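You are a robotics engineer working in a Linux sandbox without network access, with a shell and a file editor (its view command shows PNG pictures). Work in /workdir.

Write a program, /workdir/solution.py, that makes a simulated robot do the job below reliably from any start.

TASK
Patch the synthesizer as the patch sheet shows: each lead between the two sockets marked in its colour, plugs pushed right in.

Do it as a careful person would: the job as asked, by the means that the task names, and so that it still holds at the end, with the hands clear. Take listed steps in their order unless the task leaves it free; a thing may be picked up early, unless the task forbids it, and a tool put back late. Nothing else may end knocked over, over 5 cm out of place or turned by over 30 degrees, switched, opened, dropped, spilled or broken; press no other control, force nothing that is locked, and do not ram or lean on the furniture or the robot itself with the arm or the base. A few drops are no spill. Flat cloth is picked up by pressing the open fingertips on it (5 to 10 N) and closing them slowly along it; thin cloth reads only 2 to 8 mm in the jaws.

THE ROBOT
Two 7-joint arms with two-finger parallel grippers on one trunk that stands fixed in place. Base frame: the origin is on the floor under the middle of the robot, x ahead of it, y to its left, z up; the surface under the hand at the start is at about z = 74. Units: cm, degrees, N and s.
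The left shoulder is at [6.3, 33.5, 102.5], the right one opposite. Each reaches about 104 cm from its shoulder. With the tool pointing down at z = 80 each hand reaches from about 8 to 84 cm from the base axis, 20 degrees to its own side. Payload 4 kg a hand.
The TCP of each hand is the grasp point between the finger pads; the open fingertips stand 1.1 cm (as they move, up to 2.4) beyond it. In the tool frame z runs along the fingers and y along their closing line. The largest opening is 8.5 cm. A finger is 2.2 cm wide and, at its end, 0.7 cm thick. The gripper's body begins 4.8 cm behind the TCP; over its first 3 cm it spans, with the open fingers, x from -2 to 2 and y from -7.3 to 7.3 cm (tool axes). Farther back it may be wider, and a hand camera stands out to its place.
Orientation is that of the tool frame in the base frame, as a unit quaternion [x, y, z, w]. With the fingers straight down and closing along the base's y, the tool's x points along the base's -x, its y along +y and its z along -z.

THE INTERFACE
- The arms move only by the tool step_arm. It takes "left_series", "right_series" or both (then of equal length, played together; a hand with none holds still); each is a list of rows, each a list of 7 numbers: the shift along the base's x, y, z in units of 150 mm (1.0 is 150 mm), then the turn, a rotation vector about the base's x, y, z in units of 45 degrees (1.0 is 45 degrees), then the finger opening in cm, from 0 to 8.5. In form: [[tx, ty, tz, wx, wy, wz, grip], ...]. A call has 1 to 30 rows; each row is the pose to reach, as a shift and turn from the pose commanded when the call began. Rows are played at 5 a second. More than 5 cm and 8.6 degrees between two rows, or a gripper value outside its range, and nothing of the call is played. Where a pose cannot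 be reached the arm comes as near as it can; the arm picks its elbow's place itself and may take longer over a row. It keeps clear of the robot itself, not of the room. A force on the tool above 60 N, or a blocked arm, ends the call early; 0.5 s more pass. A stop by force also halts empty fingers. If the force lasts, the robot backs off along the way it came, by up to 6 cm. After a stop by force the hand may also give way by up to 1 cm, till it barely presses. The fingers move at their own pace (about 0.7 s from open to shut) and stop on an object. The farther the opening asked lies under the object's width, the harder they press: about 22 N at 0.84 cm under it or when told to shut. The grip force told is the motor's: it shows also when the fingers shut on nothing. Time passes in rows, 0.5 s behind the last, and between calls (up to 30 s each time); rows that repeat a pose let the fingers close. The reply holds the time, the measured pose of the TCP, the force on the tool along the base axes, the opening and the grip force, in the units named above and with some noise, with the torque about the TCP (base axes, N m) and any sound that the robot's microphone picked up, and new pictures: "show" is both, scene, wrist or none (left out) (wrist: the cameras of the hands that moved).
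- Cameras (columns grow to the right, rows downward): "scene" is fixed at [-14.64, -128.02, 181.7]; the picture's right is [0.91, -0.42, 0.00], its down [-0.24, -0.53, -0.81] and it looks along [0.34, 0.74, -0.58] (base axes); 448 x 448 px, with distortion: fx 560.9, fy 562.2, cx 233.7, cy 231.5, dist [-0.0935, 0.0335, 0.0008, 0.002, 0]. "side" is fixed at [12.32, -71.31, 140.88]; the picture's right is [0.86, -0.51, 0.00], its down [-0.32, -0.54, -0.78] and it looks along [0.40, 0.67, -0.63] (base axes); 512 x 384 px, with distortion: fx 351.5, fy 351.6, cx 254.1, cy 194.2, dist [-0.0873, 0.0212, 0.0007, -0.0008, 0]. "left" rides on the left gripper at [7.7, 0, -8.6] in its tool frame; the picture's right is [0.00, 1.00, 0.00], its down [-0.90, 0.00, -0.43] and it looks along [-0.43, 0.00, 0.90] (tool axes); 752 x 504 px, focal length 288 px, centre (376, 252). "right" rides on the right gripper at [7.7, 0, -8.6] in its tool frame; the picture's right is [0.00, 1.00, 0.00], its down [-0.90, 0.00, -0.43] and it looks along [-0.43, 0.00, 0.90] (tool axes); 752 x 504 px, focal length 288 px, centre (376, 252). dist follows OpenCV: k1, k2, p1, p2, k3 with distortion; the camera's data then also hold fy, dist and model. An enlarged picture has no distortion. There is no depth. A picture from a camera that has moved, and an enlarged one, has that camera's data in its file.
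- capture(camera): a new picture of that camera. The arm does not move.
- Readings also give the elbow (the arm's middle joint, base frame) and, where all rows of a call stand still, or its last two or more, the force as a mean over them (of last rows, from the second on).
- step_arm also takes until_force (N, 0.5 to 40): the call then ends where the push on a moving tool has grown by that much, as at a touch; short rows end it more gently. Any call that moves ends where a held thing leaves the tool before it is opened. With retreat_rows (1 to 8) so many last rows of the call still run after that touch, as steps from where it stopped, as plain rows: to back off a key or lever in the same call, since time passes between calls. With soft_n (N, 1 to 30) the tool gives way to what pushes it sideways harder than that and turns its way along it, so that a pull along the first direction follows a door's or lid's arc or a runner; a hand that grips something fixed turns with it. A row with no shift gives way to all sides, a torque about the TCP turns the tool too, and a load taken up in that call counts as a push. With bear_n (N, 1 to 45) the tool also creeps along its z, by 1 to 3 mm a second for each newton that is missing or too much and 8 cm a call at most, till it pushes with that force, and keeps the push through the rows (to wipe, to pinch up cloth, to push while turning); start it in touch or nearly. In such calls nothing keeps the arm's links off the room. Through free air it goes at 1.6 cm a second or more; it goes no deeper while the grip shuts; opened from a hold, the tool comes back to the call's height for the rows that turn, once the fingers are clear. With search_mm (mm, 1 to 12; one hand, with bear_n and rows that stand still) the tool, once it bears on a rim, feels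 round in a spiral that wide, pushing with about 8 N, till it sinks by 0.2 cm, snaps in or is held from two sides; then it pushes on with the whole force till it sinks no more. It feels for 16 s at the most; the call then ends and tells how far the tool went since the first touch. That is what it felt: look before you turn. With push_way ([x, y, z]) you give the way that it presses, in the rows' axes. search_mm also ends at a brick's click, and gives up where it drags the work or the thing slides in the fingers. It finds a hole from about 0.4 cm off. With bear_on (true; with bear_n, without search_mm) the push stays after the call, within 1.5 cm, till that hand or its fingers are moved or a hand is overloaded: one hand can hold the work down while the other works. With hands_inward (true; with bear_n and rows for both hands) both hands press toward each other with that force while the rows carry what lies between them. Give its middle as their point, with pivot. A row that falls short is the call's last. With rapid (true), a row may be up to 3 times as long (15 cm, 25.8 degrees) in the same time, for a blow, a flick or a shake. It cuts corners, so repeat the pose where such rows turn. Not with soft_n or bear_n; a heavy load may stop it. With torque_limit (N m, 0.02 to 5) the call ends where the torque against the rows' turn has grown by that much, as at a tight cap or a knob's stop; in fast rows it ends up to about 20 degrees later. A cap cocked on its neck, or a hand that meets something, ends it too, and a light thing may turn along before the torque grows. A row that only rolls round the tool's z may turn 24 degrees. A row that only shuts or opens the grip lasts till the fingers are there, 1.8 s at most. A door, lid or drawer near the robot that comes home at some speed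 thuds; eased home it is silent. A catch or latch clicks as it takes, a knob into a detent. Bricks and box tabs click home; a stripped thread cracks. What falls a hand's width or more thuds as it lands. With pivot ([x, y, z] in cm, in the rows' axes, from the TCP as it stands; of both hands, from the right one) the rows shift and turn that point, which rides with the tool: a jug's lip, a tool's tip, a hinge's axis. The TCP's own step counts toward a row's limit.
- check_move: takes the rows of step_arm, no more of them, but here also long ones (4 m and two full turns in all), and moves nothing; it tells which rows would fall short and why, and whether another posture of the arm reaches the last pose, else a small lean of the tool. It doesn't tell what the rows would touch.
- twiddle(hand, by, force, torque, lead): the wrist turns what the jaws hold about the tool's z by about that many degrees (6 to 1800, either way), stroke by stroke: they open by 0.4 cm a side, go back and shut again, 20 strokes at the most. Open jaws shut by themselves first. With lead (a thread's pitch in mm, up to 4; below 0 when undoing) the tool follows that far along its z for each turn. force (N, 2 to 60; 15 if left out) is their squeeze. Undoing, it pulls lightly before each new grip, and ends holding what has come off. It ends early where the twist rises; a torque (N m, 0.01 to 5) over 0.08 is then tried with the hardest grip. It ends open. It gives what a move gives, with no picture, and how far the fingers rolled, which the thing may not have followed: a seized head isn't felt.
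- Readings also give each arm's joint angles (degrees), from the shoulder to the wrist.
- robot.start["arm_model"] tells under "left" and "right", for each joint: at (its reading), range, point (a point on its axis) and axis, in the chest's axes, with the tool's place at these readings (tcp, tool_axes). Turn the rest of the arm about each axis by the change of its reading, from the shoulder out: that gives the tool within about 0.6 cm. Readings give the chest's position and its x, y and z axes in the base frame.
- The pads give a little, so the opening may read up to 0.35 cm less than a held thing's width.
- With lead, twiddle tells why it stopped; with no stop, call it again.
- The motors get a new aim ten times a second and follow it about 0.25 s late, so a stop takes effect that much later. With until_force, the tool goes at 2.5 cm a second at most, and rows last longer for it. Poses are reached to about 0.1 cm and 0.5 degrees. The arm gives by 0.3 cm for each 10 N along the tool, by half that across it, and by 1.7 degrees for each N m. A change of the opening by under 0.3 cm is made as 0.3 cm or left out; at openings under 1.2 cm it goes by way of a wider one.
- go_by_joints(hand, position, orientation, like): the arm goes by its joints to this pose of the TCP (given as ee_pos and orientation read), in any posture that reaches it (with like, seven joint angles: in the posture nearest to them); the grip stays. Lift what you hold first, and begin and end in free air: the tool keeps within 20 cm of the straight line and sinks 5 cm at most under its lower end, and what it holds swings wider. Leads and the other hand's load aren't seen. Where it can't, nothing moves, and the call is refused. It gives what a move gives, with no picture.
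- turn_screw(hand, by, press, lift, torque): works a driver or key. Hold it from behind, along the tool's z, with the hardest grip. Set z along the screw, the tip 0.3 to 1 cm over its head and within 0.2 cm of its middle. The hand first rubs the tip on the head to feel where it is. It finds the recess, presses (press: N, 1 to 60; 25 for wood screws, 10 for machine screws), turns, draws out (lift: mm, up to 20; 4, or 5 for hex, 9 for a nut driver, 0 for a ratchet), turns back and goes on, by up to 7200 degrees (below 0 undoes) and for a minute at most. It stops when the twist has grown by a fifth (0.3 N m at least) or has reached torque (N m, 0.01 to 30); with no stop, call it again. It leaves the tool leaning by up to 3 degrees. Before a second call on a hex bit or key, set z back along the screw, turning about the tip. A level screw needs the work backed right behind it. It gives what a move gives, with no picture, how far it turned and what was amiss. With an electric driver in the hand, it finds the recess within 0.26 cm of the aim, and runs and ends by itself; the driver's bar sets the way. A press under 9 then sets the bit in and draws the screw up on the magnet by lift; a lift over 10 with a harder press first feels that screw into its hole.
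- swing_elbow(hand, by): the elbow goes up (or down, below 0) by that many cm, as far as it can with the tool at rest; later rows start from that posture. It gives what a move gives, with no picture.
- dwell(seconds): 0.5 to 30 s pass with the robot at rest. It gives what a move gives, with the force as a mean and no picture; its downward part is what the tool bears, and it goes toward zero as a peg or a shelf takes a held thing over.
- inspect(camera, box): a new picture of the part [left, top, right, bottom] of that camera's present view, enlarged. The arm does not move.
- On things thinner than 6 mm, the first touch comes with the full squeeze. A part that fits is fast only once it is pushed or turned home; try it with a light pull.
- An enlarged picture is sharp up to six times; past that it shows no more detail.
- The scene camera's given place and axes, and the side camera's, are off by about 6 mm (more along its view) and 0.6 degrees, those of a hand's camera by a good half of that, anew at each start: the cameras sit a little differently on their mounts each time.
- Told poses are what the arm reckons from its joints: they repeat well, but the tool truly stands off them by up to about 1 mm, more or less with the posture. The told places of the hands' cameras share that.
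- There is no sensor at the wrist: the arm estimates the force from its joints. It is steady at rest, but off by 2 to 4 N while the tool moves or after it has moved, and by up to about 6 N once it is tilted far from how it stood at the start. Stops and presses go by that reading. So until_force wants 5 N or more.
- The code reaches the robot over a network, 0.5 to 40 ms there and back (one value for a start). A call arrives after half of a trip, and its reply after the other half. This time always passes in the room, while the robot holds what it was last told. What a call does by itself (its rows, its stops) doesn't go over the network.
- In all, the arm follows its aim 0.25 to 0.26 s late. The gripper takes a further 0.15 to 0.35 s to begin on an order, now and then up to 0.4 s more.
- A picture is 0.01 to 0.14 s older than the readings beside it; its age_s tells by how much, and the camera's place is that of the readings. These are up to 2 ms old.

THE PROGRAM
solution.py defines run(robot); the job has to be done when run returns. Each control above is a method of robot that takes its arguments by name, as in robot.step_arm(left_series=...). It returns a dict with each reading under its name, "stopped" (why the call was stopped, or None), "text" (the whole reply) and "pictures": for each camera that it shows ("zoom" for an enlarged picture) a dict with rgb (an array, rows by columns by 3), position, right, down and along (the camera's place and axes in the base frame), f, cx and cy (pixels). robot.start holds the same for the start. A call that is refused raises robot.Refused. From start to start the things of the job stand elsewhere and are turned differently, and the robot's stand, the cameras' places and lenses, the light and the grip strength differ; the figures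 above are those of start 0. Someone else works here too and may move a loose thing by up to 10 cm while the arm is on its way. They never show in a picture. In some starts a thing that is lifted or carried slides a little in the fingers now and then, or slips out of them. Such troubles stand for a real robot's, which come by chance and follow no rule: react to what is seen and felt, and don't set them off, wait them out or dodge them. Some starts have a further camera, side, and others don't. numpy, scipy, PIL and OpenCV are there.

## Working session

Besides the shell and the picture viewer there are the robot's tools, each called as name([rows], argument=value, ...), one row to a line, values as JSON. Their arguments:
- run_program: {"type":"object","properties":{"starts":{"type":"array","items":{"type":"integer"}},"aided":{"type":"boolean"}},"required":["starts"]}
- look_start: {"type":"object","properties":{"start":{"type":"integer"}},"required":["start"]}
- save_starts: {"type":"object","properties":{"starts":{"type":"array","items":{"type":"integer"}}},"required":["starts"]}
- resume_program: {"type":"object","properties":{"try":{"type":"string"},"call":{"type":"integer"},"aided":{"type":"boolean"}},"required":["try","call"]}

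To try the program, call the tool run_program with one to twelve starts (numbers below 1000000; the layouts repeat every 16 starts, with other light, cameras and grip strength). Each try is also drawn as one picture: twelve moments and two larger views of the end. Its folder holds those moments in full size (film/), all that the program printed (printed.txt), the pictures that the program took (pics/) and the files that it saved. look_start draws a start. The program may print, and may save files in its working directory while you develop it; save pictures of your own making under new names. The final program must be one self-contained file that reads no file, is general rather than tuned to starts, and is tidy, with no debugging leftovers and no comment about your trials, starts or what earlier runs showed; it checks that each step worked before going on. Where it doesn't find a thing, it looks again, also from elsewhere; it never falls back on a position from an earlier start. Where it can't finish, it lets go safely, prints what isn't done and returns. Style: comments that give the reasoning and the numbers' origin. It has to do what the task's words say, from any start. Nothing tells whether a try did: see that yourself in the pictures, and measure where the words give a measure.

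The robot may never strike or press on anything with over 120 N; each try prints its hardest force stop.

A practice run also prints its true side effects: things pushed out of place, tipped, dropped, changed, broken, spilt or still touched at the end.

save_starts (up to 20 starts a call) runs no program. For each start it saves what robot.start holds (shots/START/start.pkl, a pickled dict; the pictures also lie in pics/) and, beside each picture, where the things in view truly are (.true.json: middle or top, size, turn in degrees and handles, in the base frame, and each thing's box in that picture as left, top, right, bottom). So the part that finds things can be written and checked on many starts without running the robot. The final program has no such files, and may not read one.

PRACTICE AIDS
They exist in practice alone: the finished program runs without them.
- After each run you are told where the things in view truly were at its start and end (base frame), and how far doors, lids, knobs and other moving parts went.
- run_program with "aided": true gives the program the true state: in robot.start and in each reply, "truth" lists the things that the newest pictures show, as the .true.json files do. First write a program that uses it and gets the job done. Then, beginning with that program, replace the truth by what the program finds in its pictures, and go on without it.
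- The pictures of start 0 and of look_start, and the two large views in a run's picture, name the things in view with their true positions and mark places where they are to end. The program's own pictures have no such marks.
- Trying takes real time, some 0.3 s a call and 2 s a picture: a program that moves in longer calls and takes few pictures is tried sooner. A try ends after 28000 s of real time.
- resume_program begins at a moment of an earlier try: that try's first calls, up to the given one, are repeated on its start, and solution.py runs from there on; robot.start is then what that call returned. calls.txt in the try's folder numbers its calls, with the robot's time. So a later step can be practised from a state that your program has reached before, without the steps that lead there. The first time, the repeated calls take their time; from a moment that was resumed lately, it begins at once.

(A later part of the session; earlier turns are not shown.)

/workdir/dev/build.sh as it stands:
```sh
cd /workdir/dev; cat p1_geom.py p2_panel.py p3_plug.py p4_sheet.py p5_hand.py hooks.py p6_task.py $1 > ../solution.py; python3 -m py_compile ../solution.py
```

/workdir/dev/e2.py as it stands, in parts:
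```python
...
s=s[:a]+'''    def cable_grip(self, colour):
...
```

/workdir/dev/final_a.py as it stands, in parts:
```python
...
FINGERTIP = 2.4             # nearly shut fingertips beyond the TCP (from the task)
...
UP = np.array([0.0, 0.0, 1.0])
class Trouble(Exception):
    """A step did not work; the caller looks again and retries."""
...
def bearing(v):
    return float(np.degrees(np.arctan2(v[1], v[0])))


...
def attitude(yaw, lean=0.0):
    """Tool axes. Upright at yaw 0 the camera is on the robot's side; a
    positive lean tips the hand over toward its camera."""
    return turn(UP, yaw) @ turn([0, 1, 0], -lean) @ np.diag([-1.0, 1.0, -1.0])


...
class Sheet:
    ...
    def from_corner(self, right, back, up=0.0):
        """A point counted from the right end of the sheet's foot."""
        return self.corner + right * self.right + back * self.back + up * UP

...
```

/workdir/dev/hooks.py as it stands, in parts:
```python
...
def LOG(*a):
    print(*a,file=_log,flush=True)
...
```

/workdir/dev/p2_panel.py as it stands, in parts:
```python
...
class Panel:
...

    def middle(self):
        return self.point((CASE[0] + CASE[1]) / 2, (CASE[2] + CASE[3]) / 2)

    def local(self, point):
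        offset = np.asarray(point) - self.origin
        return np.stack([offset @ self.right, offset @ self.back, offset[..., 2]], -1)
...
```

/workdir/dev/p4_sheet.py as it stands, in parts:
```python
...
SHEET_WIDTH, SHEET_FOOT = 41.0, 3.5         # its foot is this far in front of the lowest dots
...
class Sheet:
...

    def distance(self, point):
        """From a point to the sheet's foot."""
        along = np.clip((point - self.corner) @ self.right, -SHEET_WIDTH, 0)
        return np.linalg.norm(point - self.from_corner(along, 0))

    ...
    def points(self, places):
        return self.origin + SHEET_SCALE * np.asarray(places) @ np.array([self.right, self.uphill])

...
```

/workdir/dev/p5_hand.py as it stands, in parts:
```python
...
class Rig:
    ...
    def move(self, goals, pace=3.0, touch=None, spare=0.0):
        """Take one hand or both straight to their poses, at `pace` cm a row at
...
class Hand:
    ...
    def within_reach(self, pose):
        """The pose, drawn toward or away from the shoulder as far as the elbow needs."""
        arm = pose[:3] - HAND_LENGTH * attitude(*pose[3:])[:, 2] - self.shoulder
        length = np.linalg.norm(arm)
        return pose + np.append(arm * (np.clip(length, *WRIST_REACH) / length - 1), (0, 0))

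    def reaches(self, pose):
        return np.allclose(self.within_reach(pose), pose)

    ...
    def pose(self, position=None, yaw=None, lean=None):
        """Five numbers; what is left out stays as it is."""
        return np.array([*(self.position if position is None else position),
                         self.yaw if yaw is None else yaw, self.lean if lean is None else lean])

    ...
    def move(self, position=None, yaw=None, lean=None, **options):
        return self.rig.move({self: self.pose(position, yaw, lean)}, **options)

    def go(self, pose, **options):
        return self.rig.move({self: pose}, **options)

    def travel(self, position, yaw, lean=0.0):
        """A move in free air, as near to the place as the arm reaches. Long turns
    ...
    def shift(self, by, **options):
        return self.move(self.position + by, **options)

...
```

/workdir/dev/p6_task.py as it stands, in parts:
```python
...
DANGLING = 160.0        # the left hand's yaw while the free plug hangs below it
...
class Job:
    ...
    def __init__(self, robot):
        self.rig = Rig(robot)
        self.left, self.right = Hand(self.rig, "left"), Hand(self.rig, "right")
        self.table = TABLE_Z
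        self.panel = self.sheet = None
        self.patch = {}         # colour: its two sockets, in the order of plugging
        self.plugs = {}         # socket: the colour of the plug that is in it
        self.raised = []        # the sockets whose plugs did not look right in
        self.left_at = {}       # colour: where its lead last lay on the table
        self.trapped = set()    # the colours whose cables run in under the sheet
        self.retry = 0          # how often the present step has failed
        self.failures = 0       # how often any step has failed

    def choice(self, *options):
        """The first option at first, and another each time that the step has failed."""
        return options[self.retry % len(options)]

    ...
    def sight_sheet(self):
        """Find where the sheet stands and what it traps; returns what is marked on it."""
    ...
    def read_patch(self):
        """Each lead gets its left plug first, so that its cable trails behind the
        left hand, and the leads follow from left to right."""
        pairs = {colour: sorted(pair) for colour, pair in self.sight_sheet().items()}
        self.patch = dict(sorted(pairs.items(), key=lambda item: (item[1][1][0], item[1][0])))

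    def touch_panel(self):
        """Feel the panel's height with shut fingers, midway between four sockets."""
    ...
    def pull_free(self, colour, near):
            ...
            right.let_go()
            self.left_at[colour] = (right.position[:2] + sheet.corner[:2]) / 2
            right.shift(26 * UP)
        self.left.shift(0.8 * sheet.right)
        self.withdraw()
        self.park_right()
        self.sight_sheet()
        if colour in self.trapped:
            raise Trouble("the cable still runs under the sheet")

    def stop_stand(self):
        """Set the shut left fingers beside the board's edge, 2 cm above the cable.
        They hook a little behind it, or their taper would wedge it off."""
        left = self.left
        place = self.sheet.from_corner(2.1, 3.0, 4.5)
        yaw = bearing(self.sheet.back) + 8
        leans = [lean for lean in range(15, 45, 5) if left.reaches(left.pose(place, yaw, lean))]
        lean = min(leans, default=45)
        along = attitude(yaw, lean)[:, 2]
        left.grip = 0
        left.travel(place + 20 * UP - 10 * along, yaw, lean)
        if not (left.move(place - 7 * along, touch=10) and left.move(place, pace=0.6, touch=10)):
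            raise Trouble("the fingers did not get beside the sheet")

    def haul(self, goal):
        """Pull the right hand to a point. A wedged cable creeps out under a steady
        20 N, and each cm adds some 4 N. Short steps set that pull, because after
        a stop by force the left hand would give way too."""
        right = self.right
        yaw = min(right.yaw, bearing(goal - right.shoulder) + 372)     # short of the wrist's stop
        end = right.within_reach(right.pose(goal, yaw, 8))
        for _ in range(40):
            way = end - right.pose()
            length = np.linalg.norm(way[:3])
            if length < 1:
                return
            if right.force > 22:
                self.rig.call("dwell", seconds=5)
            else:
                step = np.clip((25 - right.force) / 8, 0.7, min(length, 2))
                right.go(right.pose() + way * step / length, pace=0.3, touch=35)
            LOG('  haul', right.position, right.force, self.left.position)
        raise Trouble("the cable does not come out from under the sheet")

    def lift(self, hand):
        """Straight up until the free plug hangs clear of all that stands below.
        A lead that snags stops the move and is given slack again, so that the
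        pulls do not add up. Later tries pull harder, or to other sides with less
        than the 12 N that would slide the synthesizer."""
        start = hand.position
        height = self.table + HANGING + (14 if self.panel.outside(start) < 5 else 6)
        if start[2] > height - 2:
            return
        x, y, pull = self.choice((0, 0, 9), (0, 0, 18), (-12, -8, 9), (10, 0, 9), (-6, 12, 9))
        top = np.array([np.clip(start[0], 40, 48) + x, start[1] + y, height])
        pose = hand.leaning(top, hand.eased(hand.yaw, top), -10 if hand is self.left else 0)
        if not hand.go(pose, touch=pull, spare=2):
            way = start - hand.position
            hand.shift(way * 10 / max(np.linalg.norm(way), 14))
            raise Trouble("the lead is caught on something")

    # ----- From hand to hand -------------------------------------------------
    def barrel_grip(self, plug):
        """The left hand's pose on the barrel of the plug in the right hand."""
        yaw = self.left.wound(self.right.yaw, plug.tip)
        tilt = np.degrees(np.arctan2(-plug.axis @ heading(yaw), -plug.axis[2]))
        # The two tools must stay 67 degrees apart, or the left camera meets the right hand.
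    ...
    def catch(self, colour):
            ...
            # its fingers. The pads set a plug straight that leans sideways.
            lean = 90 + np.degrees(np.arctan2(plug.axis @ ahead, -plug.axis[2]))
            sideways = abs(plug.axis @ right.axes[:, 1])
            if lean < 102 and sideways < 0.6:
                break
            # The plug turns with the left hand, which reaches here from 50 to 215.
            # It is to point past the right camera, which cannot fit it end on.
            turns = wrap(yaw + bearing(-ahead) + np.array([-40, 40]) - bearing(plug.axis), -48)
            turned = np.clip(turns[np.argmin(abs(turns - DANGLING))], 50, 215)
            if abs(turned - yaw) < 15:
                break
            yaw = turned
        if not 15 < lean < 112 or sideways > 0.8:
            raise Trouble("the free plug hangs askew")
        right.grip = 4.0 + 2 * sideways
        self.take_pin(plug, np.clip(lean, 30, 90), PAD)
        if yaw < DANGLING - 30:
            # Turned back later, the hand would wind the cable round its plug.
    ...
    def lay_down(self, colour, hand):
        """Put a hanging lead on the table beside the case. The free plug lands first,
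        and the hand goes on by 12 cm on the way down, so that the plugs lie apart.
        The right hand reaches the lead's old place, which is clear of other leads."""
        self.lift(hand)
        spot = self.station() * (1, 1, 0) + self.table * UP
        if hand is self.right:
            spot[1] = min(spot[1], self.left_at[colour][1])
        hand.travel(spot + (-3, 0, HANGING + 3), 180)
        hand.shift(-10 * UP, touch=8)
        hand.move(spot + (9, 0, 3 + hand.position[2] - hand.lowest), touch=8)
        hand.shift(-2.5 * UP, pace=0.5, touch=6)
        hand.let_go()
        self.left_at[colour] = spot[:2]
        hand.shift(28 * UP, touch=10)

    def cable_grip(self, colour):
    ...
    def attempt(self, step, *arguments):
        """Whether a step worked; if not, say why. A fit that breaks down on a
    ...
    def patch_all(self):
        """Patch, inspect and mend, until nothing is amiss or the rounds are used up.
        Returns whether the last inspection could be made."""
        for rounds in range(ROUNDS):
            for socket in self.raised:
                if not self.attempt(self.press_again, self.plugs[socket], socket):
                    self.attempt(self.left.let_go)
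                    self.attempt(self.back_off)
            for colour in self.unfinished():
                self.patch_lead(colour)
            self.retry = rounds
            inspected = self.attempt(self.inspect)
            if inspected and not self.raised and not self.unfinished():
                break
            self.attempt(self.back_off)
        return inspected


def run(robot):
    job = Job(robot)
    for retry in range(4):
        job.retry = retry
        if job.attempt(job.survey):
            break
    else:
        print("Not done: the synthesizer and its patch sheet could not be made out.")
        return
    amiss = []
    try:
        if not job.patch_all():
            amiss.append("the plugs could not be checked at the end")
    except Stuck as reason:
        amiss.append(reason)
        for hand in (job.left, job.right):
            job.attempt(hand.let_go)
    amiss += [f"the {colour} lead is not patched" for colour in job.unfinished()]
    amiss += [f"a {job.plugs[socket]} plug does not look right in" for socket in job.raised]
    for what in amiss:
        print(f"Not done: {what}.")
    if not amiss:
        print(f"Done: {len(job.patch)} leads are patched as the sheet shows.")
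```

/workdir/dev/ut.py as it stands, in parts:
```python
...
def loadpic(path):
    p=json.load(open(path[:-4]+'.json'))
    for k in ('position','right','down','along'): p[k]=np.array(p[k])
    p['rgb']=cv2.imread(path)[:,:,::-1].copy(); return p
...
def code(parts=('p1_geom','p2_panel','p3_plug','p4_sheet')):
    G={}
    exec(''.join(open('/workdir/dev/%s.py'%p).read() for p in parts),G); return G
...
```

View /workdir/runs/052_start87/film.png

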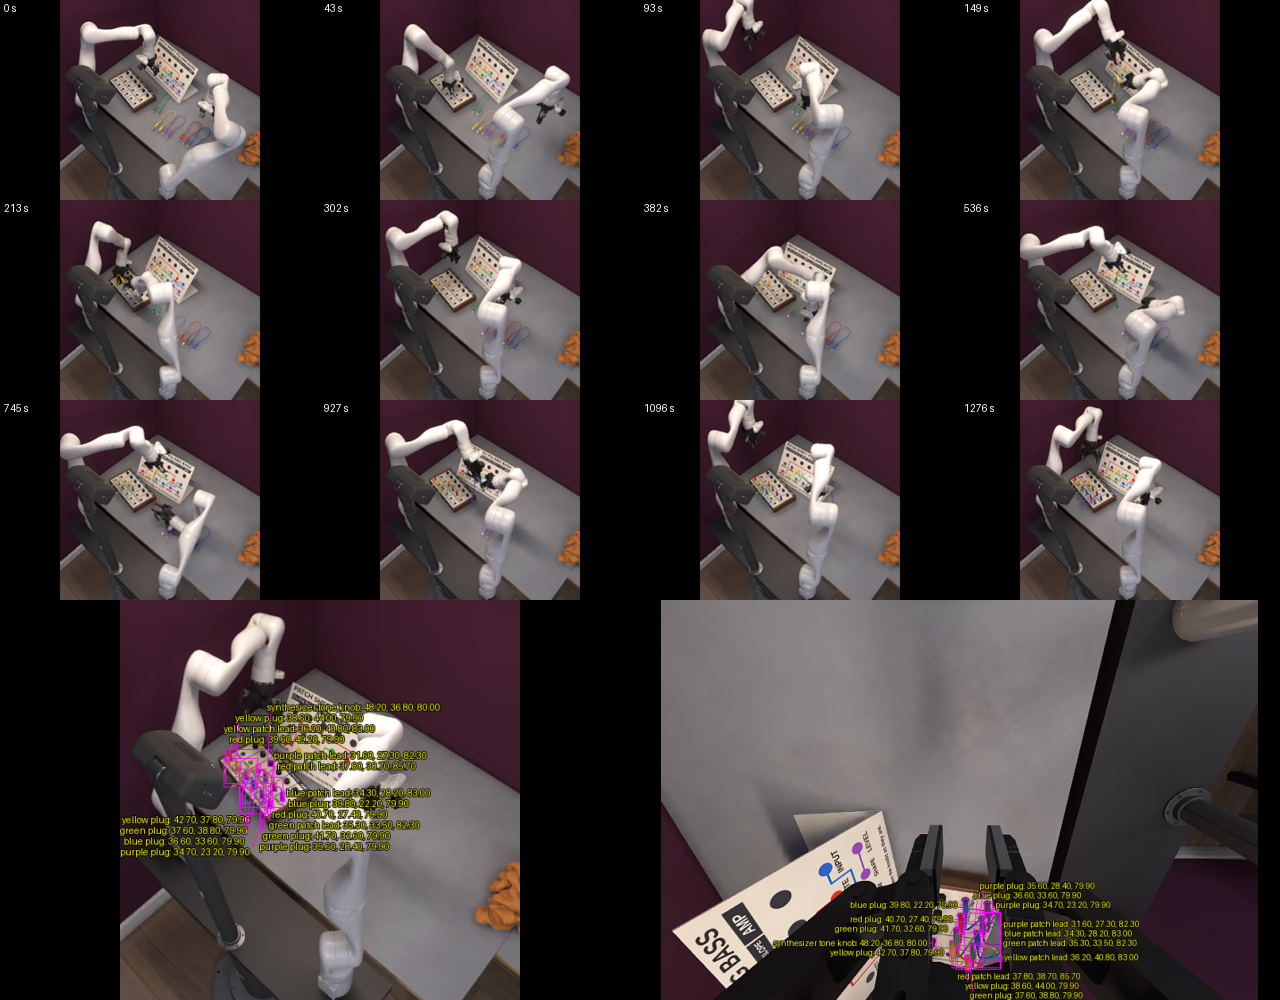

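```bash
cd /workdir/dev; cat > stand2.py <<'E'
import sys
from ut import *
G=code()
for pre in sys.argv[1:]:
  for run in sorted(glob.glob('/workdir/runs/%s*'%pre)):
    for f in sorted(glob.glob(run+'/pics/*_left.png'),key=lambda x:int(os.path.basename(x).split('_')[0])):
        p=loadpic(f)
        if p['along'][0]<0.4: continue
        r=G['read_sheet'](G['View'](p),74,45)
        if r: s=r[0]; print(run[-11:],os.path.basename(f),'corner',s.corner[:2],'left',s.from_corner(-41,0)[:2],'mid',s.from_corner(-20.5,7)[:2],'%.1f'%G['bearing'](s.back))
E
python3 stand2.py 052_start87 052_start91; ls ../runs | grep -E "start(7|23|39|55|71|9|25|41|57|73|11|27|43|59|75)$" | tail -20
```

```text
052_start87 015_left.png corner [57.54  2.82] left [64.37 43.25] mid [67.85 21.87] -9.6
052_start87 158_left.png corner [57.53  2.79] left [64.37 43.21] mid [67.85 21.83] -9.6
052_start87 224_left.png corner [57.33  2.14] left [54.09 43.01] mid [62.69 23.13] 4.5
052_start91 013_left.png corner [ 69.19 -11.18] left [73.26 29.62] mid [78.19  8.52] -5.7
052_start91 155_left.png corner [ 69.49 -11.15] left [73.76 29.63] mid [78.59  8.52] -6.0
052_start91 230_left.png corner [ 69.3  -11.15] left [68.   29.82] mid [75.65  9.56] 1.8
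031_start11
032_start11
033_start11
034_start11
034_start7
034_start9
035_start11
036_start11
036_start25
036_start27
036_start39
036_start43
036_start7
037_start11
037_start27
037_start39
037_start43
045_start55
045_start57
045_start59
```

```bash
cd /workdir/dev; cp p6_task.py p6_task_a.py; cat > e10.py <<'E'
def sub(f,a,b):
    s=open(f).read(); assert s.count(a)==1,(f,a,s.count(a)); open(f,'w').write(s.replace(a,b))
f='p6_task.py'
sub(f,'''        self.panel = self.sheet = None
''','''        self.panel = self.sheet = None
        self.sheet_home = None  # the sheet as it stood at first
''')
sub(f,'''        self.patch = dict(sorted(pairs.items(), key=lambda item: (item[1][1][0], item[1][0])))
''','''        self.patch = dict(sorted(pairs.items(), key=lambda item: (item[1][1][0], item[1][0])))
        self.sheet_home = self.sheet
''')
sub(f,'''            raise Trouble("the cable still runs under the sheet")

    def stop_stand(self):
        """Set the shut left fingers beside the board's edge, 2 cm above the cable.
        They hook a little behind it, or their taper would wedge it off."""
        left = self.left
        place = self.sheet.from_corner(2.1, 3.0, 4.5)
        yaw = bearing(self.sheet.back) + 8
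        leans = [lean for lean in range(15, 45, 5) if left.reaches(left.pose(place, yaw, lean))]
        lean = min(leans, default=45)
        along = attitude(yaw, lean)[:, 2]
''','''            raise Trouble("the cable still runs under the sheet")
        self.straighten_stand()

    def facing_stand(self, place):
        """The left hand's yaw and lean at the stand: camera away from the board,
        short of the wrist's stop, and as upright as the arm's length allows."""
        left = self.left
        yaw = max(bearing(self.sheet.back) + 8, bearing(place - left.shoulder) + 10)
        leans = [lean for lean in range(15, 45, 5) if left.reaches(left.pose(place, yaw, lean))]
        return yaw, min(leans, default=45)

    def stop_stand(self):
        """Set the shut left fingers beside the board's edge, 2 cm above the cable.
        They hook a little behind it, or their taper would wedge it off."""
        left = self.left
        place = self.sheet.from_corner(2.1, 3.0, 4.5)
        yaw, lean = self.facing_stand(place)
        along = attitude(yaw, lean)[:, 2]
''')
sub(f,'''        raise Trouble("the cable does not come out from under the sheet")
''','''        raise Trouble("the cable does not come out from under the sheet")

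    def straighten_stand(self):
        """A pull swings the stand's far end forward. A push at two thirds of its
        width turns it back about the corner that was stopped; at the lowest dots
        that push is above the knobs, yet too low to tip the stand."""
        left = self.left
        for pushes in itertools.count():
            spot, home = (sheet.points((7.7, 0)) for sheet in (self.sheet, self.sheet_home))
            LOG('  stand', home - spot, bearing(self.sheet.back) - bearing(self.sheet_home.back))
            if (home - spot) @ self.sheet.back < 1.5:
                return
            if pushes == 3:
                raise Trouble("the sheet's stand does not go back")
            yaw, lean = self.facing_stand(home)
            edge = attitude(yaw, lean) @ (-1.1, 0, FINGERTIP)       # of the fingertips
            before = spot - edge - 2 * self.sheet.back
            left.grip = 0
            left.travel(before + 20 * UP, yaw, lean)
            if left.move(before, touch=8):
                left.move(home - edge, pace=0.5, touch=12)
            left.shift(20 * UP - self.sheet.back)
            self.sight_sheet()
''')
sub(f,'''        x, y, pull = self.choice((0, 0, 9), (0, 0, 18), (-12, -8, 9), (10, 0, 9), (-6, 12, 9))
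''','''        x, y, pull = self.choice((0, 0, 9), (0, 0, 18), (0, 0, 18),
                                 (-12, -8, 9), (10, 0, 9), (-6, 12, 9))
''')
sub(f,'''        hand.shift(28 * UP, touch=10)
''','''        hand.go(hand.within_reach(hand.pose(hand.position + 28 * UP)), touch=10, spare=2)
''')
sub(f,'''            turned = np.clip(turns[np.argmin(abs(turns - DANGLING))], 50, 215)
''','''            within = np.clip(turns, 50, 215)
            turned = within[np.argmin(3 * abs(within - turns) + abs(within - DANGLING))]
''')
sub(f,'''            self.retry = rounds
            inspected''','''            self.retry = rounds
            self.attempt(self.straighten_stand)
            inspected''')
sub(f,'''    amiss += [f"the {colour} lead is not patched"''','''    if np.linalg.norm(job.sheet.middle() - job.sheet_home.middle()) > 5:
        amiss.append("the sheet's stand is out of place")
    amiss += [f"the {colour} lead is not patched"''')
sub('p4_sheet.py','''    def distance(self, point):
''','''    def middle(self):
        return self.from_corner(-SHEET_WIDTH / 2, 0)

    def distance(self, point):
''')
E
python3 e10.py; sh build.sh; grep -n "lift" ../runs/052_start88/printed.txt; cat ../runs/052_start88/printed.txt | head -20
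```

```text
Setback: green hand_over_first: the lead is caught on something.
Setback: green hand_over_first: a move was stopped: stopped in row 7 (right hand): the held thing left the tool; the commanded pose is now the measured one.
Setback: green hand_over_first: the lead is caught on something.
Setback: green start_afresh: the lead is caught on something.
Setback: green hand_over_first: the lead is caught on something.
Setback: green hand_over_first: the lead is caught on something.
Done: 5 leads are patched as the sheet shows.
```

run_program(starts=[103,107,105,104])

```text
start 103: the program ran to its end; ended at 1275 s after 533 calls; force stops 0; side effects: none; picture: runs/053_start103/film.png
truly, at the start (base frame, cm): red patch lead middle [48.8, -18.4, 74.3]; red plug middle [37.7, -20.5, 74.7], turned -90.0 degrees; red plug middle [37.7, -16.5, 74.7], turned 91.0 degrees; yellow patch lead middle [43.7, 0.0, 74.3]; yellow plug middle [32.6, -2.0, 74.7], turned -90.0 degrees; yellow plug middle [32.6, 2.0, 74.7], turned 90.0 degrees; green patch lead middle [53.9, 12.3, 74.4]; green plug middle [43.2, 8.1, 74.7], turned -79.0 degrees; green plug middle [42.5, 12.0, 74.7], turned 101.0 degrees; blue patch lead middle [49.2, -25.7, 74.3]; blue plug middle [38.1, -27.5, 74.7], turned -91.0 degrees; blue plug middle [38.1, -23.6, 74.7], turned 89.0 degrees; purple patch lead middle [45.2, -7.4, 74.3]; purple plug middle [34.1, -9.5, 74.7], turned -90.0 degrees; purple plug middle [34.1, -5.5, 74.7], turned 91.0 degrees; synthesizer envelope knob middle [46.2, 26.4, 80.0], turned to 135.0 degrees (shut 0.0, open 270.0)
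truly, at the end (base frame, cm): red patch lead middle [37.7, 38.7, 85.6]; red plug middle [39.6, 49.2, 79.9], turned -175.0 degrees; red plug middle [40.7, 27.4, 79.9], turned -54.0 degrees; yellow patch lead middle [45.1, 42.8, 85.2]; yellow plug middle [42.7, 37.8, 79.9], turned -23.0 degrees; yellow plug middle [38.6, 44.0, 79.9], turned -173.0 degrees; green patch lead middle [35.5, 33.4, 82.4]; green plug middle [37.6, 38.8, 79.9], turned -174.0 degrees; green plug middle [41.7, 32.6, 79.9], turned 38.0 degrees; blue patch lead middle [34.2, 28.3, 83.0]; blue plug middle [36.6, 33.6, 79.9], turned -177.0 degrees; blue plug middle [39.8, 22.2, 79.9], turned -41.0 degrees; purple patch lead middle [38.3, 23.5, 88.6]; purple plug middle [34.7, 23.1, 79.9], turned -66.0 degrees; purple plug middle [35.6, 28.4, 79.9], turned -175.0 degrees; synthesizer amp knob middle [45.3, 21.1, 80.0], turned to 135.0 degrees (shut 0.0, open 270.0)
truly, parts that move: synthesizer envelope knob turns from 0 (shut) to 270 (open) degrees: 135 at the start, 135 to 135 on the way, 135 at the end; synthesizer amp knob turns from 0 (shut) to 270 (open) degrees: 135 at the start, 135 to 135 on the way, 135 at the end; synthesizer filter knob turns from 0 (shut) to 270 (open) degrees: 135 at the start, 135 to 135 on the way, 135 at the end; synthesizer tone knob turns from 0 (shut) to 270 (open) degrees: 135 at the start, 135 to 135 on the way, 135 at the end; synthesizer clock knob turns from 0 (shut) to 270 (open) degrees: 135 at the start, 135 to 135 on the way, 135 at the end; synthesizer wobble knob turns from 0 (shut) to 270 (open) degrees: 135 at the start, 135 to 135 on the way, 135 at the end
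Done: 5 leads are patched as the sheet shows.

start 107: the program ran to its end; ended at 1446 s after 605 calls; force stops 1, the hardest at 60 N; side effects: none; picture: runs/053_start107/film.png
truly, at the start (base frame, cm): red patch lead middle [60.8, -34.8, 74.3]; red plug middle [49.5, -35.7, 74.7], turned -97.0 degrees; red plug middle [50.0, -31.8, 74.7], turned 83.0 degrees; yellow patch lead middle [58.7, -15.0, 74.3]; yellow plug middle [47.6, -17.0, 74.7], turned -90.0 degrees; yellow plug middle [47.6, -13.0, 74.7], turned 90.0 degrees; green patch lead middle [71.1, -10.5, 74.5]; green plug middle [60.0, -10.4, 74.7], turned -96.0 degrees; green plug middle [60.4, -6.5, 74.7], turned 84.0 degrees; blue patch lead middle [63.7, -41.6, 74.4]; blue plug middle [52.6, -43.4, 74.7], turned -90.0 degrees; blue plug middle [52.6, -39.4, 74.7], turned 90.0 degrees; purple patch lead middle [60.5, -22.9, 74.3]; purple plug middle [49.3, -24.2, 74.7], turned -94.0 degrees; purple plug middle [49.5, -20.2, 74.7], turned 87.0 degrees; synthesizer amp knob middle [58.2, 3.7, 80.0], turned to 135.0 degrees (shut 0.0, open 270.0)
truly, at the end (base frame, cm): red patch lead middle [47.7, 19.7, 84.7]; red plug middle [47.8, 30.3, 79.9], turned -167.0 degrees; red plug middle [52.7, 9.0, 79.9], turned -47.0 degrees; yellow patch lead middle [45.8, 21.7, 82.9]; yellow plug middle [47.7, 25.0, 79.9], turned -171.0 degrees; yellow plug middle [52.8, 19.6, 79.9], turned -17.0 degrees; green patch lead middle [47.3, 17.7, 82.8]; green plug middle [52.8, 14.3, 79.9], turned 130.0 degrees; green plug middle [47.6, 19.7, 79.9], turned -114.0 degrees; blue patch lead middle [46.2, 8.9, 83.0]; blue plug middle [47.6, 14.4, 79.9], turned -169.0 degrees; blue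 plug middle [52.6, 3.7, 79.9], turned -40.0 degrees; purple patch lead middle [50.4, 4.9, 89.2]; purple plug middle [47.4, 3.8, 79.9], turned -64.0 degrees; purple plug middle [47.5, 9.1, 79.9], turned -164.0 degrees; synthesizer clock knob middle [58.6, 30.2, 80.0], turned to 135.0 degrees (shut 0.0, open 270.0)
truly, parts that move: synthesizer amp knob turns from 0 (shut) to 270 (open) degrees: 135 at the start, 135 to 135 on the way, 135 at the end; synthesizer tone knob turns from 0 (shut) to 270 (open) degrees: 135 at the start, 135 to 135 on the way, 135 at the end; synthesizer filter knob turns from 0 (shut) to 270 (open) degrees: 135 at the start, 135 to 135 on the way, 135 at the end; synthesizer envelope knob turns from 0 (shut) to 270 (open) degrees: 135 at the start, 135 to 135 on the way, 135 at the end; synthesizer clock knob turns from 0 (shut) to 270 (open) degrees: 135 at the start, 135 to 135 on the way, 135 at the end; synthesizer wobble knob turns from 0 (shut) to 270 (open) degrees: 135 at the start, 135 to 135 on the way, 135 at the end
Setback: green pick: the cable still runs under the sheet.
Setback: green pick: a hand fell short of its pose.
Setback: back_off: a hand fell short of its pose.
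Done: 5 leads are patched as the sheet shows.

start 105: the program ran to its end; ended at 1190 s after 501 calls; force stops 0; side effects: none; picture: runs/053_start105/film.png
truly, at the start (base frame, cm): red patch lead middle [50.5, -33.8, 74.3]; red plug middle [39.4, -35.7, 74.7], turned -91.0 degrees; red plug middle [39.4, -31.7, 74.7], turned 90.0 degrees; yellow patch lead middle [48.7, -14.9, 74.3]; yellow plug middle [37.6, -17.0, 74.7], turned -90.0 degrees; yellow plug middle [37.6, -13.0, 74.7], turned 90.0 degrees; green patch lead middle [60.7, -4.7, 74.3]; green plug middle [49.9, -7.9, 74.7], turned -83.0 degrees; green plug middle [49.4, -4.0, 74.7], turned 98.0 degrees; blue patch lead middle [53.7, -41.4, 74.3]; blue plug middle [42.6, -43.4, 74.7], turned -90.0 degrees; blue plug middle [42.6, -39.4, 74.7], turned 90.0 degrees; purple patch lead middle [48.7, -21.8, 74.3]; purple plug middle [37.6, -23.8, 74.7], turned -90.0 degrees; purple plug middle [37.6, -19.8, 74.7], turned 90.0 degrees; synthesizer amp knob middle [52.4, 8.9, 80.0], turned to 135.0 degrees (shut 0.0, open 270.0)
truly, at the end (base frame, cm): red patch lead middle [37.3, 20.9, 85.1]; red plug middle [34.1, 31.0, 79.9], turned -172.0 degrees; red plug middle [45.4, 12.3, 79.9], turned -28.0 degrees; yellow patch lead middle [34.5, 23.1, 83.2]; yellow plug middle [35.7, 25.9, 79.9], turned -176.0 degrees; yellow plug middle [42.2, 22.4, 79.9], turned 6.0 degrees; green patch lead middle [36.0, 18.9, 82.9]; green plug middle [37.3, 20.9, 79.9], turned 179.0 degrees; green plug middle [43.8, 17.4, 79.9], turned -6.0 degrees; blue patch lead middle [39.4, 10.1, 83.8]; blue plug middle [38.9, 15.8, 79.9], turned -174.0 degrees; blue plug middle [47.0, 7.3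, 79.9], turned -14.0 degrees; purple patch lead middle [45.3, 7.8, 88.1]; purple plug middle [42.1, 5.7, 79.9], turned -39.0 degrees; purple plug middle [40.5, 10.7, 79.9], turned -172.0 degrees; synthesizer amp knob middle [52.4, 8.9, 80.0], turned to 135.0 degrees (shut 0.0, open 270.0)
truly, parts that move: synthesizer amp knob turns from 0 (shut) to 270 (open) degrees: 135 at the start, 135 to 135 on the way, 135 at the end; synthesizer tone knob turns from 0 (shut) to 270 (open) degrees: 135 at the start, 135 to 135 on the way, 135 at the end; synthesizer filter knob turns from 0 (shut) to 270 (open) degrees: 135 at the start, 135 to 135 on the way, 135 at the end; synthesizer envelope knob turns from 0 (shut) to 270 (open) degrees: 135 at the start, 135 to 135 on the way, 135 at the end; synthesizer clock knob turns from 0 (shut) to 270 (open) degrees: 135 at the start, 135 to 135 on the way, 135 at the end; synthesizer wobble knob turns from 0 (shut) to 270 (open) degrees: 135 at the start, 135 to 135 on the way, 135 at the end
Done: 5 leads are patched as the sheet shows.

start 104: the program ran to its end; ended at 1093 s after 465 calls; force stops 0; side effects: none; picture: runs/053_start104/film.png
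truly, at the start (base frame, cm): red patch lead middle [54.0, -32.2, 74.3]; red plug middle [43.0, -29.8, 74.7], turned -117.0 degrees; red plug middle [44.5, -26.1, 74.7], turned 68.0 degrees; yellow patch lead middle [43.7, -10.0, 74.3]; yellow plug middle [32.6, -12.0, 74.7], turned -90.0 degrees; yellow plug middle [32.6, -8.0, 74.7], turned 90.0 degrees; green patch lead middle [40.5, 4.2, 74.3]; green plug middle [31.8, -3.1, 74.7], turned -58.0 degrees; green plug middle [29.8, 0.2, 74.7], turned 122.0 degrees; blue patch lead middle [40.4, -32.3, 74.3]; blue plug middle [31.2, -38.8, 74.7], turned -65.0 degrees; blue plug middle [29.5, -35.2, 74.7], turned 116.0 degrees; purple patch lead middle [44.4, -17.8, 74.3]; purple plug middle [33.3, -19.3, 74.7], turned -93.0 degrees; purple plug middle [33.4, -15.4, 74.7], turned 88.0 degrees; synthesizer amp knob middle [48.5, 12.9, 80.1], turned to 135.0 degrees (shut 0.0, open 270.0)
truly, at the end (base frame, cm): red patch lead middle [37.6, 26.0, 87.9]; red plug middle [41.7, 16.5, 79.9], turned -42.0 degrees; red plug middle [31.0, 35.4, 79.9], turned -167.0 degrees; yellow patch lead middle [38.6, 31.5, 86.7]; yellow plug middle [38.9, 26.6, 79.9], turned 0.0 degrees; yellow plug middle [32.4, 30.3, 79.9], turned -159.0 degrees; green patch lead middle [32.8, 22.1, 84.1]; green plug middle [33.9, 25.2, 79.9], turned -158.0 degrees; green plug middle [40.3, 21.5, 79.9], turned 99.0 degrees; blue patch lead middle [35.8, 14.7, 83.2]; blue plug middle [35.3, 20.1, 79.9], turned -170.0 degrees; blue plug middle [43.2, 11.3, 79.9], turned -20.0 degrees; purple patch lead middle [33.1, 13.5, 83.1]; purple plug middle [36.8, 15.0, 79.9], turned 180.0 degrees; purple plug middle [38.2, 9.9, 79.9], turned -45.0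 degrees; synthesizer envelope knob middle [47.1, 18.0, 80.0], turned to 135.0 degrees (shut 0.0, open 270.0)
truly, parts that move: synthesizer amp knob turns from 0 (shut) to 270 (open) degrees: 135 at the start, 135 to 135 on the way, 135 at the end; synthesizer filter knob turns from 0 (shut) to 270 (open) degrees: 135 at the start, 135 to 135 on the way, 135 at the end; synthesizer tone knob turns from 0 (shut) to 270 (open) degrees: 135 at the start, 135 to 135 on the way, 135 at the end; synthesizer envelope knob turns from 0 (shut) to 270 (open) degrees: 135 at the start, 135 to 135 on the way, 135 at the end; synthesizer clock knob turns from 0 (shut) to 270 (open) degrees: 135 at the start, 135 to 135 on the way, 135 at the end; synthesizer wobble knob turns from 0 (shut) to 270 (open) degrees: 135 at the start, 135 to 135 on the way, 135 at the end
Setback: green hand_over_first: the lead is caught on something.
Done: 5 leads are patched as the sheet shows.
```

```bash
cd /workdir/dev; python3 stand2.py 053_start103 053_start107 053_start105; grep -n "stand" ../runs/053_start103/log.txt | cut -c1-230; echo; grep -n -E "STEP|TROUBLE|stand |sheet |short|stopped" ../runs/053_start107/log.txt | cut -c1-260 | sed -n 1,70p
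```

```text
53_start103 017_left.png corner [57.75  2.98] left [64.55 43.41] mid [68.05 22.04] -9.5
53_start103 160_left.png corner [57.76  2.92] left [64.47 43.37] mid [68.02 22.  ] -9.4
53_start103 230_left.png corner [57.59  2.21] left [54.09 43.06] mid [62.81 23.24] 4.9
53_start103 238_left.png corner [59.84  3.08] left [62.28 44.01] mid [68.05 23.13] -3.4
53_start107 011_left.png corner [ 69.44 -10.89] left [73.55 29.91] mid [78.46  8.81] -5.7
53_start107 153_left.png corner [ 69.45 -10.85] left [73.56 29.94] mid [78.47  8.84] -5.8
53_start107 211_left.png corner [ 71.58 -12.94] left [65.41 27.59] mid [75.42  8.38] 8.7
53_start107 224_left.png corner [ 71.57 -12.98] left [65.37 27.54] mid [75.39  8.34] 8.7
53_start107 287_left.png corner [ 71.48 -12.88] left [63.88 27.41] mid [74.56  8.56] 10.7
53_start107 647_left.png corner [ 73.16 -11.65] left [70.61 29.27] mid [78.87  9.25] 3.6
53_start105 013_left.png corner [60.98 -0.81] left [62.65 40.16] mid [68.81 19.39] -2.3
53_start105 154_left.png corner [61.02 -0.8 ] left [62.66 40.17] mid [68.83 19.41] -2.3
53_start105 208_left.png corner [61.02 -0.8 ] left [62.62 40.16] mid [68.81 19.41] -2.2
184:#151 t=358 step_ l stop_stand>glide p=[58.36  0.13 85.23] y=-2 l=15 F=[-0.1, 0.4, 2.9] w=0.0 g=26.6 q=36 44 1 80 11 44 138 
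185:#152 t=362 step_ l stop_stand>glide p=[60.32  0.07 78.54] y=-2 l=15 F=[-1.0, 0.6, 1.8] w=0.0 g=26.9 q=35 51 0 79 13 38 137 
250:  stand [ 7.09 -0.11  0.01] 14.411911737838409
252:#193 t=473 step_ l straighten_stand>glide p=[54.96 29.08 83.5 ] y=13 l=15 F=[-0.3, 0.9, 1.3] w=0.0 g=26.8 q=12 32 6 110 6 24 155 
253:#194 t=476 step_ l straighten_stand>glide p=[59.59 29.12 83.55] y=13 l=15 F=[-1.6, 0.4, 3.0] w=0.0 g=26.6 q=10 36 4 102 6 28 156 
254:#195 t=479 step_ l straighten_stand>glide p=[64.08 29.1  83.57] y=13 l=15 F=[-1.8, 0.0, 2.7] w=0.0 g=27.2 q=8 40 3 92 6 34 156 
257:#198 PIC left pick>pull_free>straighten_stand>sight_sheet>look
259:  stand [ 0.88 -0.52  0.01] 6.091692044942079
678:STEP straighten_stand
679:  stand [ 0.88 -0.52  0.01] 6.091692044942079

1:STEP survey
11:  sheet [ 69.44 -10.89  74.  ] -5.742515598222041 {'green'}
18:#16 t=39 step_ l shift>glide p=[50.06 11.9  81.59] y=150 l=0 F=[0.3, 0.2, 2.6] w=0.0 g=35.4 q=38 40 19 96 -16 46 18 stopped in row 6 (left hand): force
42:STEP yellow pick
58:STEP yellow hand_over_first
75:STEP yellow catch
89:STEP yellow plug_first
99:#83 t=189 step_ l shift>glide p=[49.75 25.39 85.78] y=-170 l=19 F=[-0.8, 0.4, 2.1] w=1.4 g=44.0 q=18 44 20 83 -18 75 -2 stopped in row 12 (left hand): force
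103:#86 t=194 step_ l shift>glide p=[48.11 25.08 84.67] y=-170 l=20 F=[-2.2, -0.4, 2.4] w=1.4 g=43.7 q=18 43 20 87 -18 73 -2 stopped in row 14 (left hand): force
110:STEP yellow hand_over_second
124:STEP yellow plug_second
134:#109 t=250 step_ l shift>glide p=[52.91 17.65 85.64] y=94 l=20 F=[-0.2, -0.4, 0.6] w=1.4 g=44.0 q=34 43 10 83 11 65 54 stopped in row 12 (left hand): force
138:#112 t=255 step_ l shift>glide p=[52.85 19.36 84.72] y=94 l=20 F=[0.6, -0.2, 1.7] w=1.4 g=43.8 q=33 43 10 85 12 62 54 stopped in row 14 (left hand): force
145:STEP green pick
155:  sheet [ 69.37 -10.74  73.99] -5.784251878228488 {'green'}
192:#153 t=369 step_ r haul>glide p=[ 67.65 -34.21  78.07] y=-5 l=5 F=[1.1, 0.2, -0.5] w=1.4 g=43.9 q=-9 55 -17 72 19 50 163 stopped in row 1 (right hand): the force on the tool passed its limit at 60 N (the readings are from after the stop)
209:  short right [ 69.3 -40.5  78.3 354.5   7.9] [ 0.  -1.4  0.1 -0.9  0.5]
224:  sheet [ 71.45 -12.83  73.99] 8.639052374456526 {'green'}
225:TROUBLE green the cable still runs under the sheet
226:STEP back_off
229:STEP green pick
241:  sheet [ 71.43 -12.87  73.99] 8.675048039500426 {'green'}
293:#224 t=543 step_ r pull_free>glide p=[ 79.85 -46.69  77.44] y=-16 l=9 F=[-0.2, 0.7, 0.3] w=1.4 g=43.9 q=-14 73 -17 32 18 68 169 stopped in row 1 (right hand): force
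295:#226 t=548 step_ r shift>glide p=[ 79.73 -46.68  93.59] y=-16 l=9 F=[1.4, -0.2, -0.3] w=2.52 g=0.1 q=-10 73 -16 1 18 97 174 right hand out of reach, approached as far as the arm can: row 9 (row 9: joint 4, 7 at its end (1 is at the shoulder); short by 2.2 
296:  short right [ 79.8 -46.7 103.4 344.1   8.7] [-0.1  0.  -9.9 -0.   0.3]
297:#227 t=549 step_ r shift>glide p=[ 79.65 -46.68  94.17] y=-16 l=9 F=[1.4, 0.0, -1.6] w=2.52 g=0.2 q=-10 72 -16 1 18 98 174 right hand out of reach, approached as far as the arm can: row 1 (row 1: joint 4, 7 at its end (1 is at the shoulder); short by 0.5 c
298:  short right [ 79.8 -46.7 103.4 344.1   8.7] [-0.2  0.  -9.3 -0.1  0.4]
299:TROUBLE green a hand fell short of its pose
300:STEP back_off
305:#232 t=565 step_ r shift>glide p=[ 79.06 -46.45  96.9 ] y=-16 l=10 F=[0.9, 1.3, -1.0] w=2.52 g=0.1 q=-10 70 -13 2 14 99 174 right hand out of reach, approached as far as the arm can: row 3 (row 3: joint 4, 7 at its end (1 is at the shoulder); short by 2.4 
306:  short right [ 78.4 -46.3 102.  344.1   9.1] [ 0.6 -0.2 -5.1  0.   0.5]
307:#233 t=566 step_ r shift>glide p=[ 78.72 -46.36  97.99] y=-16 l=10 F=[1.1, 1.0, -0.5] w=2.52 g=0.0 q=-10 68 -10 2 11 99 174 right hand out of reach, approached as far as the arm can: row 2 (row 2: joint 4, 7 at its end (1 is at the shoulder); short by 2.5 
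308:  short right [ 78.4 -46.3 102.  344.1   9.1] [ 0.3 -0.1 -4.   0.   0.6]
309:TROUBLE a hand fell short of its pose
310:STEP green pick
324:  sheet [ 71.33 -12.77  73.99] 10.657098744588055 set()
340:STEP green hand_over_first
357:STEP green catch
378:STEP green plug_first
391:#301 t=728 step_ l shift>glide p=[49.7  20.15 85.71] y=-170 l=20 F=[-0.1, -0.5, 0.3] w=1.35 g=44.0 q=23 45 20 81 -20 77 -8 stopped in row 13 (left hand): force
395:#304 t=733 step_ l shift>glide p=[47.95 19.84 84.77] y=-170 l=20 F=[-1.4, -1.4, 0.6] w=1.35 g=43.8 q=23 44 19 85 -20 74 -8 stopped in row 13 (left hand): force
402:STEP green hand_over_second
418:STEP green plug_second
428:#329 t=791 step_ l shift>glide p=[52.82 12.29 85.76] y=94 l=20 F=[0.1, -0.9, 1.5] w=1.4 g=43.3 q=40 46 12 76 8 70 52 stopped in row 12 (left hand): force
432:#332 t=796 step_ l shift>glide p=[52.73 14.06 84.66] y=94 l=20 F=[-0.2, -0.1, 1.8] w=1.4 g=43.9 q=39 46 12 80 9 66 52 stopped in row 15 (left hand): force
439:STEP red pick
455:STEP red hand_over_first
472:STEP red catch
485:STEP red plug_first
496:#383 t=926 step_ l shift>glide p=[49.86 30.68 85.71] y=-170 l=20 F=[-0.5, -1.0, 1.4] w=1.4 g=43.6 q=13 44 22 83 -17 76 3 stopped in row 12 (left hand): force
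500:#386 t=931 step_ l shift>glide p=[48.19 30.37 84.43] y=-170 l=20 F=[0.9, -1.0, -3.1] w=1.4 g=43.2 q=13 43 21 88 -17 72 3 stopped in row 15 (left hand): force
507:STEP red hand_over_second
523:STEP red plug_second
533:#411 t=988 step_ l shift>glide p=[51.72  7.16 85.69] y=63 l=20 F=[0.6, -0.4, 2.1] w=1.4 g=44.5 q=46 43 10 83 15 60 70 stopped in row 11 (left hand): force
537:#414 t=992 step_ l shift>glide p=[52.46  8.67 85.42] y=63 l=20 F=[-0.5, -0.4, -0.1] w=1.4 g=43.6 q=44 43 9 84 16 58 71 stopped in row 10 (left hand): force
539:#415 t=995 step_ l attempt>plug_second>insert>rest p=[52.46  8.67 83.94] y=63 l=20 F=[1.9, 1.0, -0.5] w=1.4 g=44.4 q=44 44 10 86 16 55 70 the left tool went since the first touch: [-0.02, 0.04, -0.63] | stopped in row 3 (left hand): it sank and bears again
546:STEP blue pick
564:STEP blue hand_over_first
578:STEP blue catch
591:STEP blue plug_first
604:#466 t=1119 step_ l shift>glide p=[49.67 14.89 85.72] y=-170 l=21 F=[-0.2, -0.4, 1.0] w=1.4 g=43.7 q=29 47 23 77 -24 80 -11 stopped in row 12 (left hand): force
608:#469 t=1124 step_ l shift>glide p=[47.94 14.5  84.72] y=-170 l=20 F=[-0.9, 0.9, 0.7] w=1.4 g=44.1 q=30 46 22 82 -24 76 -11 stopped in row 15 (left hand): force
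615:STEP blue hand_over_second
629:STEP blue plug_second
639:#492 t=1178 step_ l shift>glide p=[52.05  1.77 85.69] y=75 l=20 F=[0.4, -0.3, 1.1] w=1.4 g=44.0 q=49 50 10 69 10 71 60 stopped in row 13 (left hand): force
643:#495 t=1184 step_ l shift>glide p=[52.56  3.5  84.6 ] y=75 l=20 F=[-0.4, -1.9, 2.4] w=1.4 g=44.4 q=47 50 10 71 11 68 60 stopped in row 15 (left hand): force
650:STEP purple pick
667:STEP purple hand_over_first
684:STEP purple catch
698:STEP purple plug_first
```

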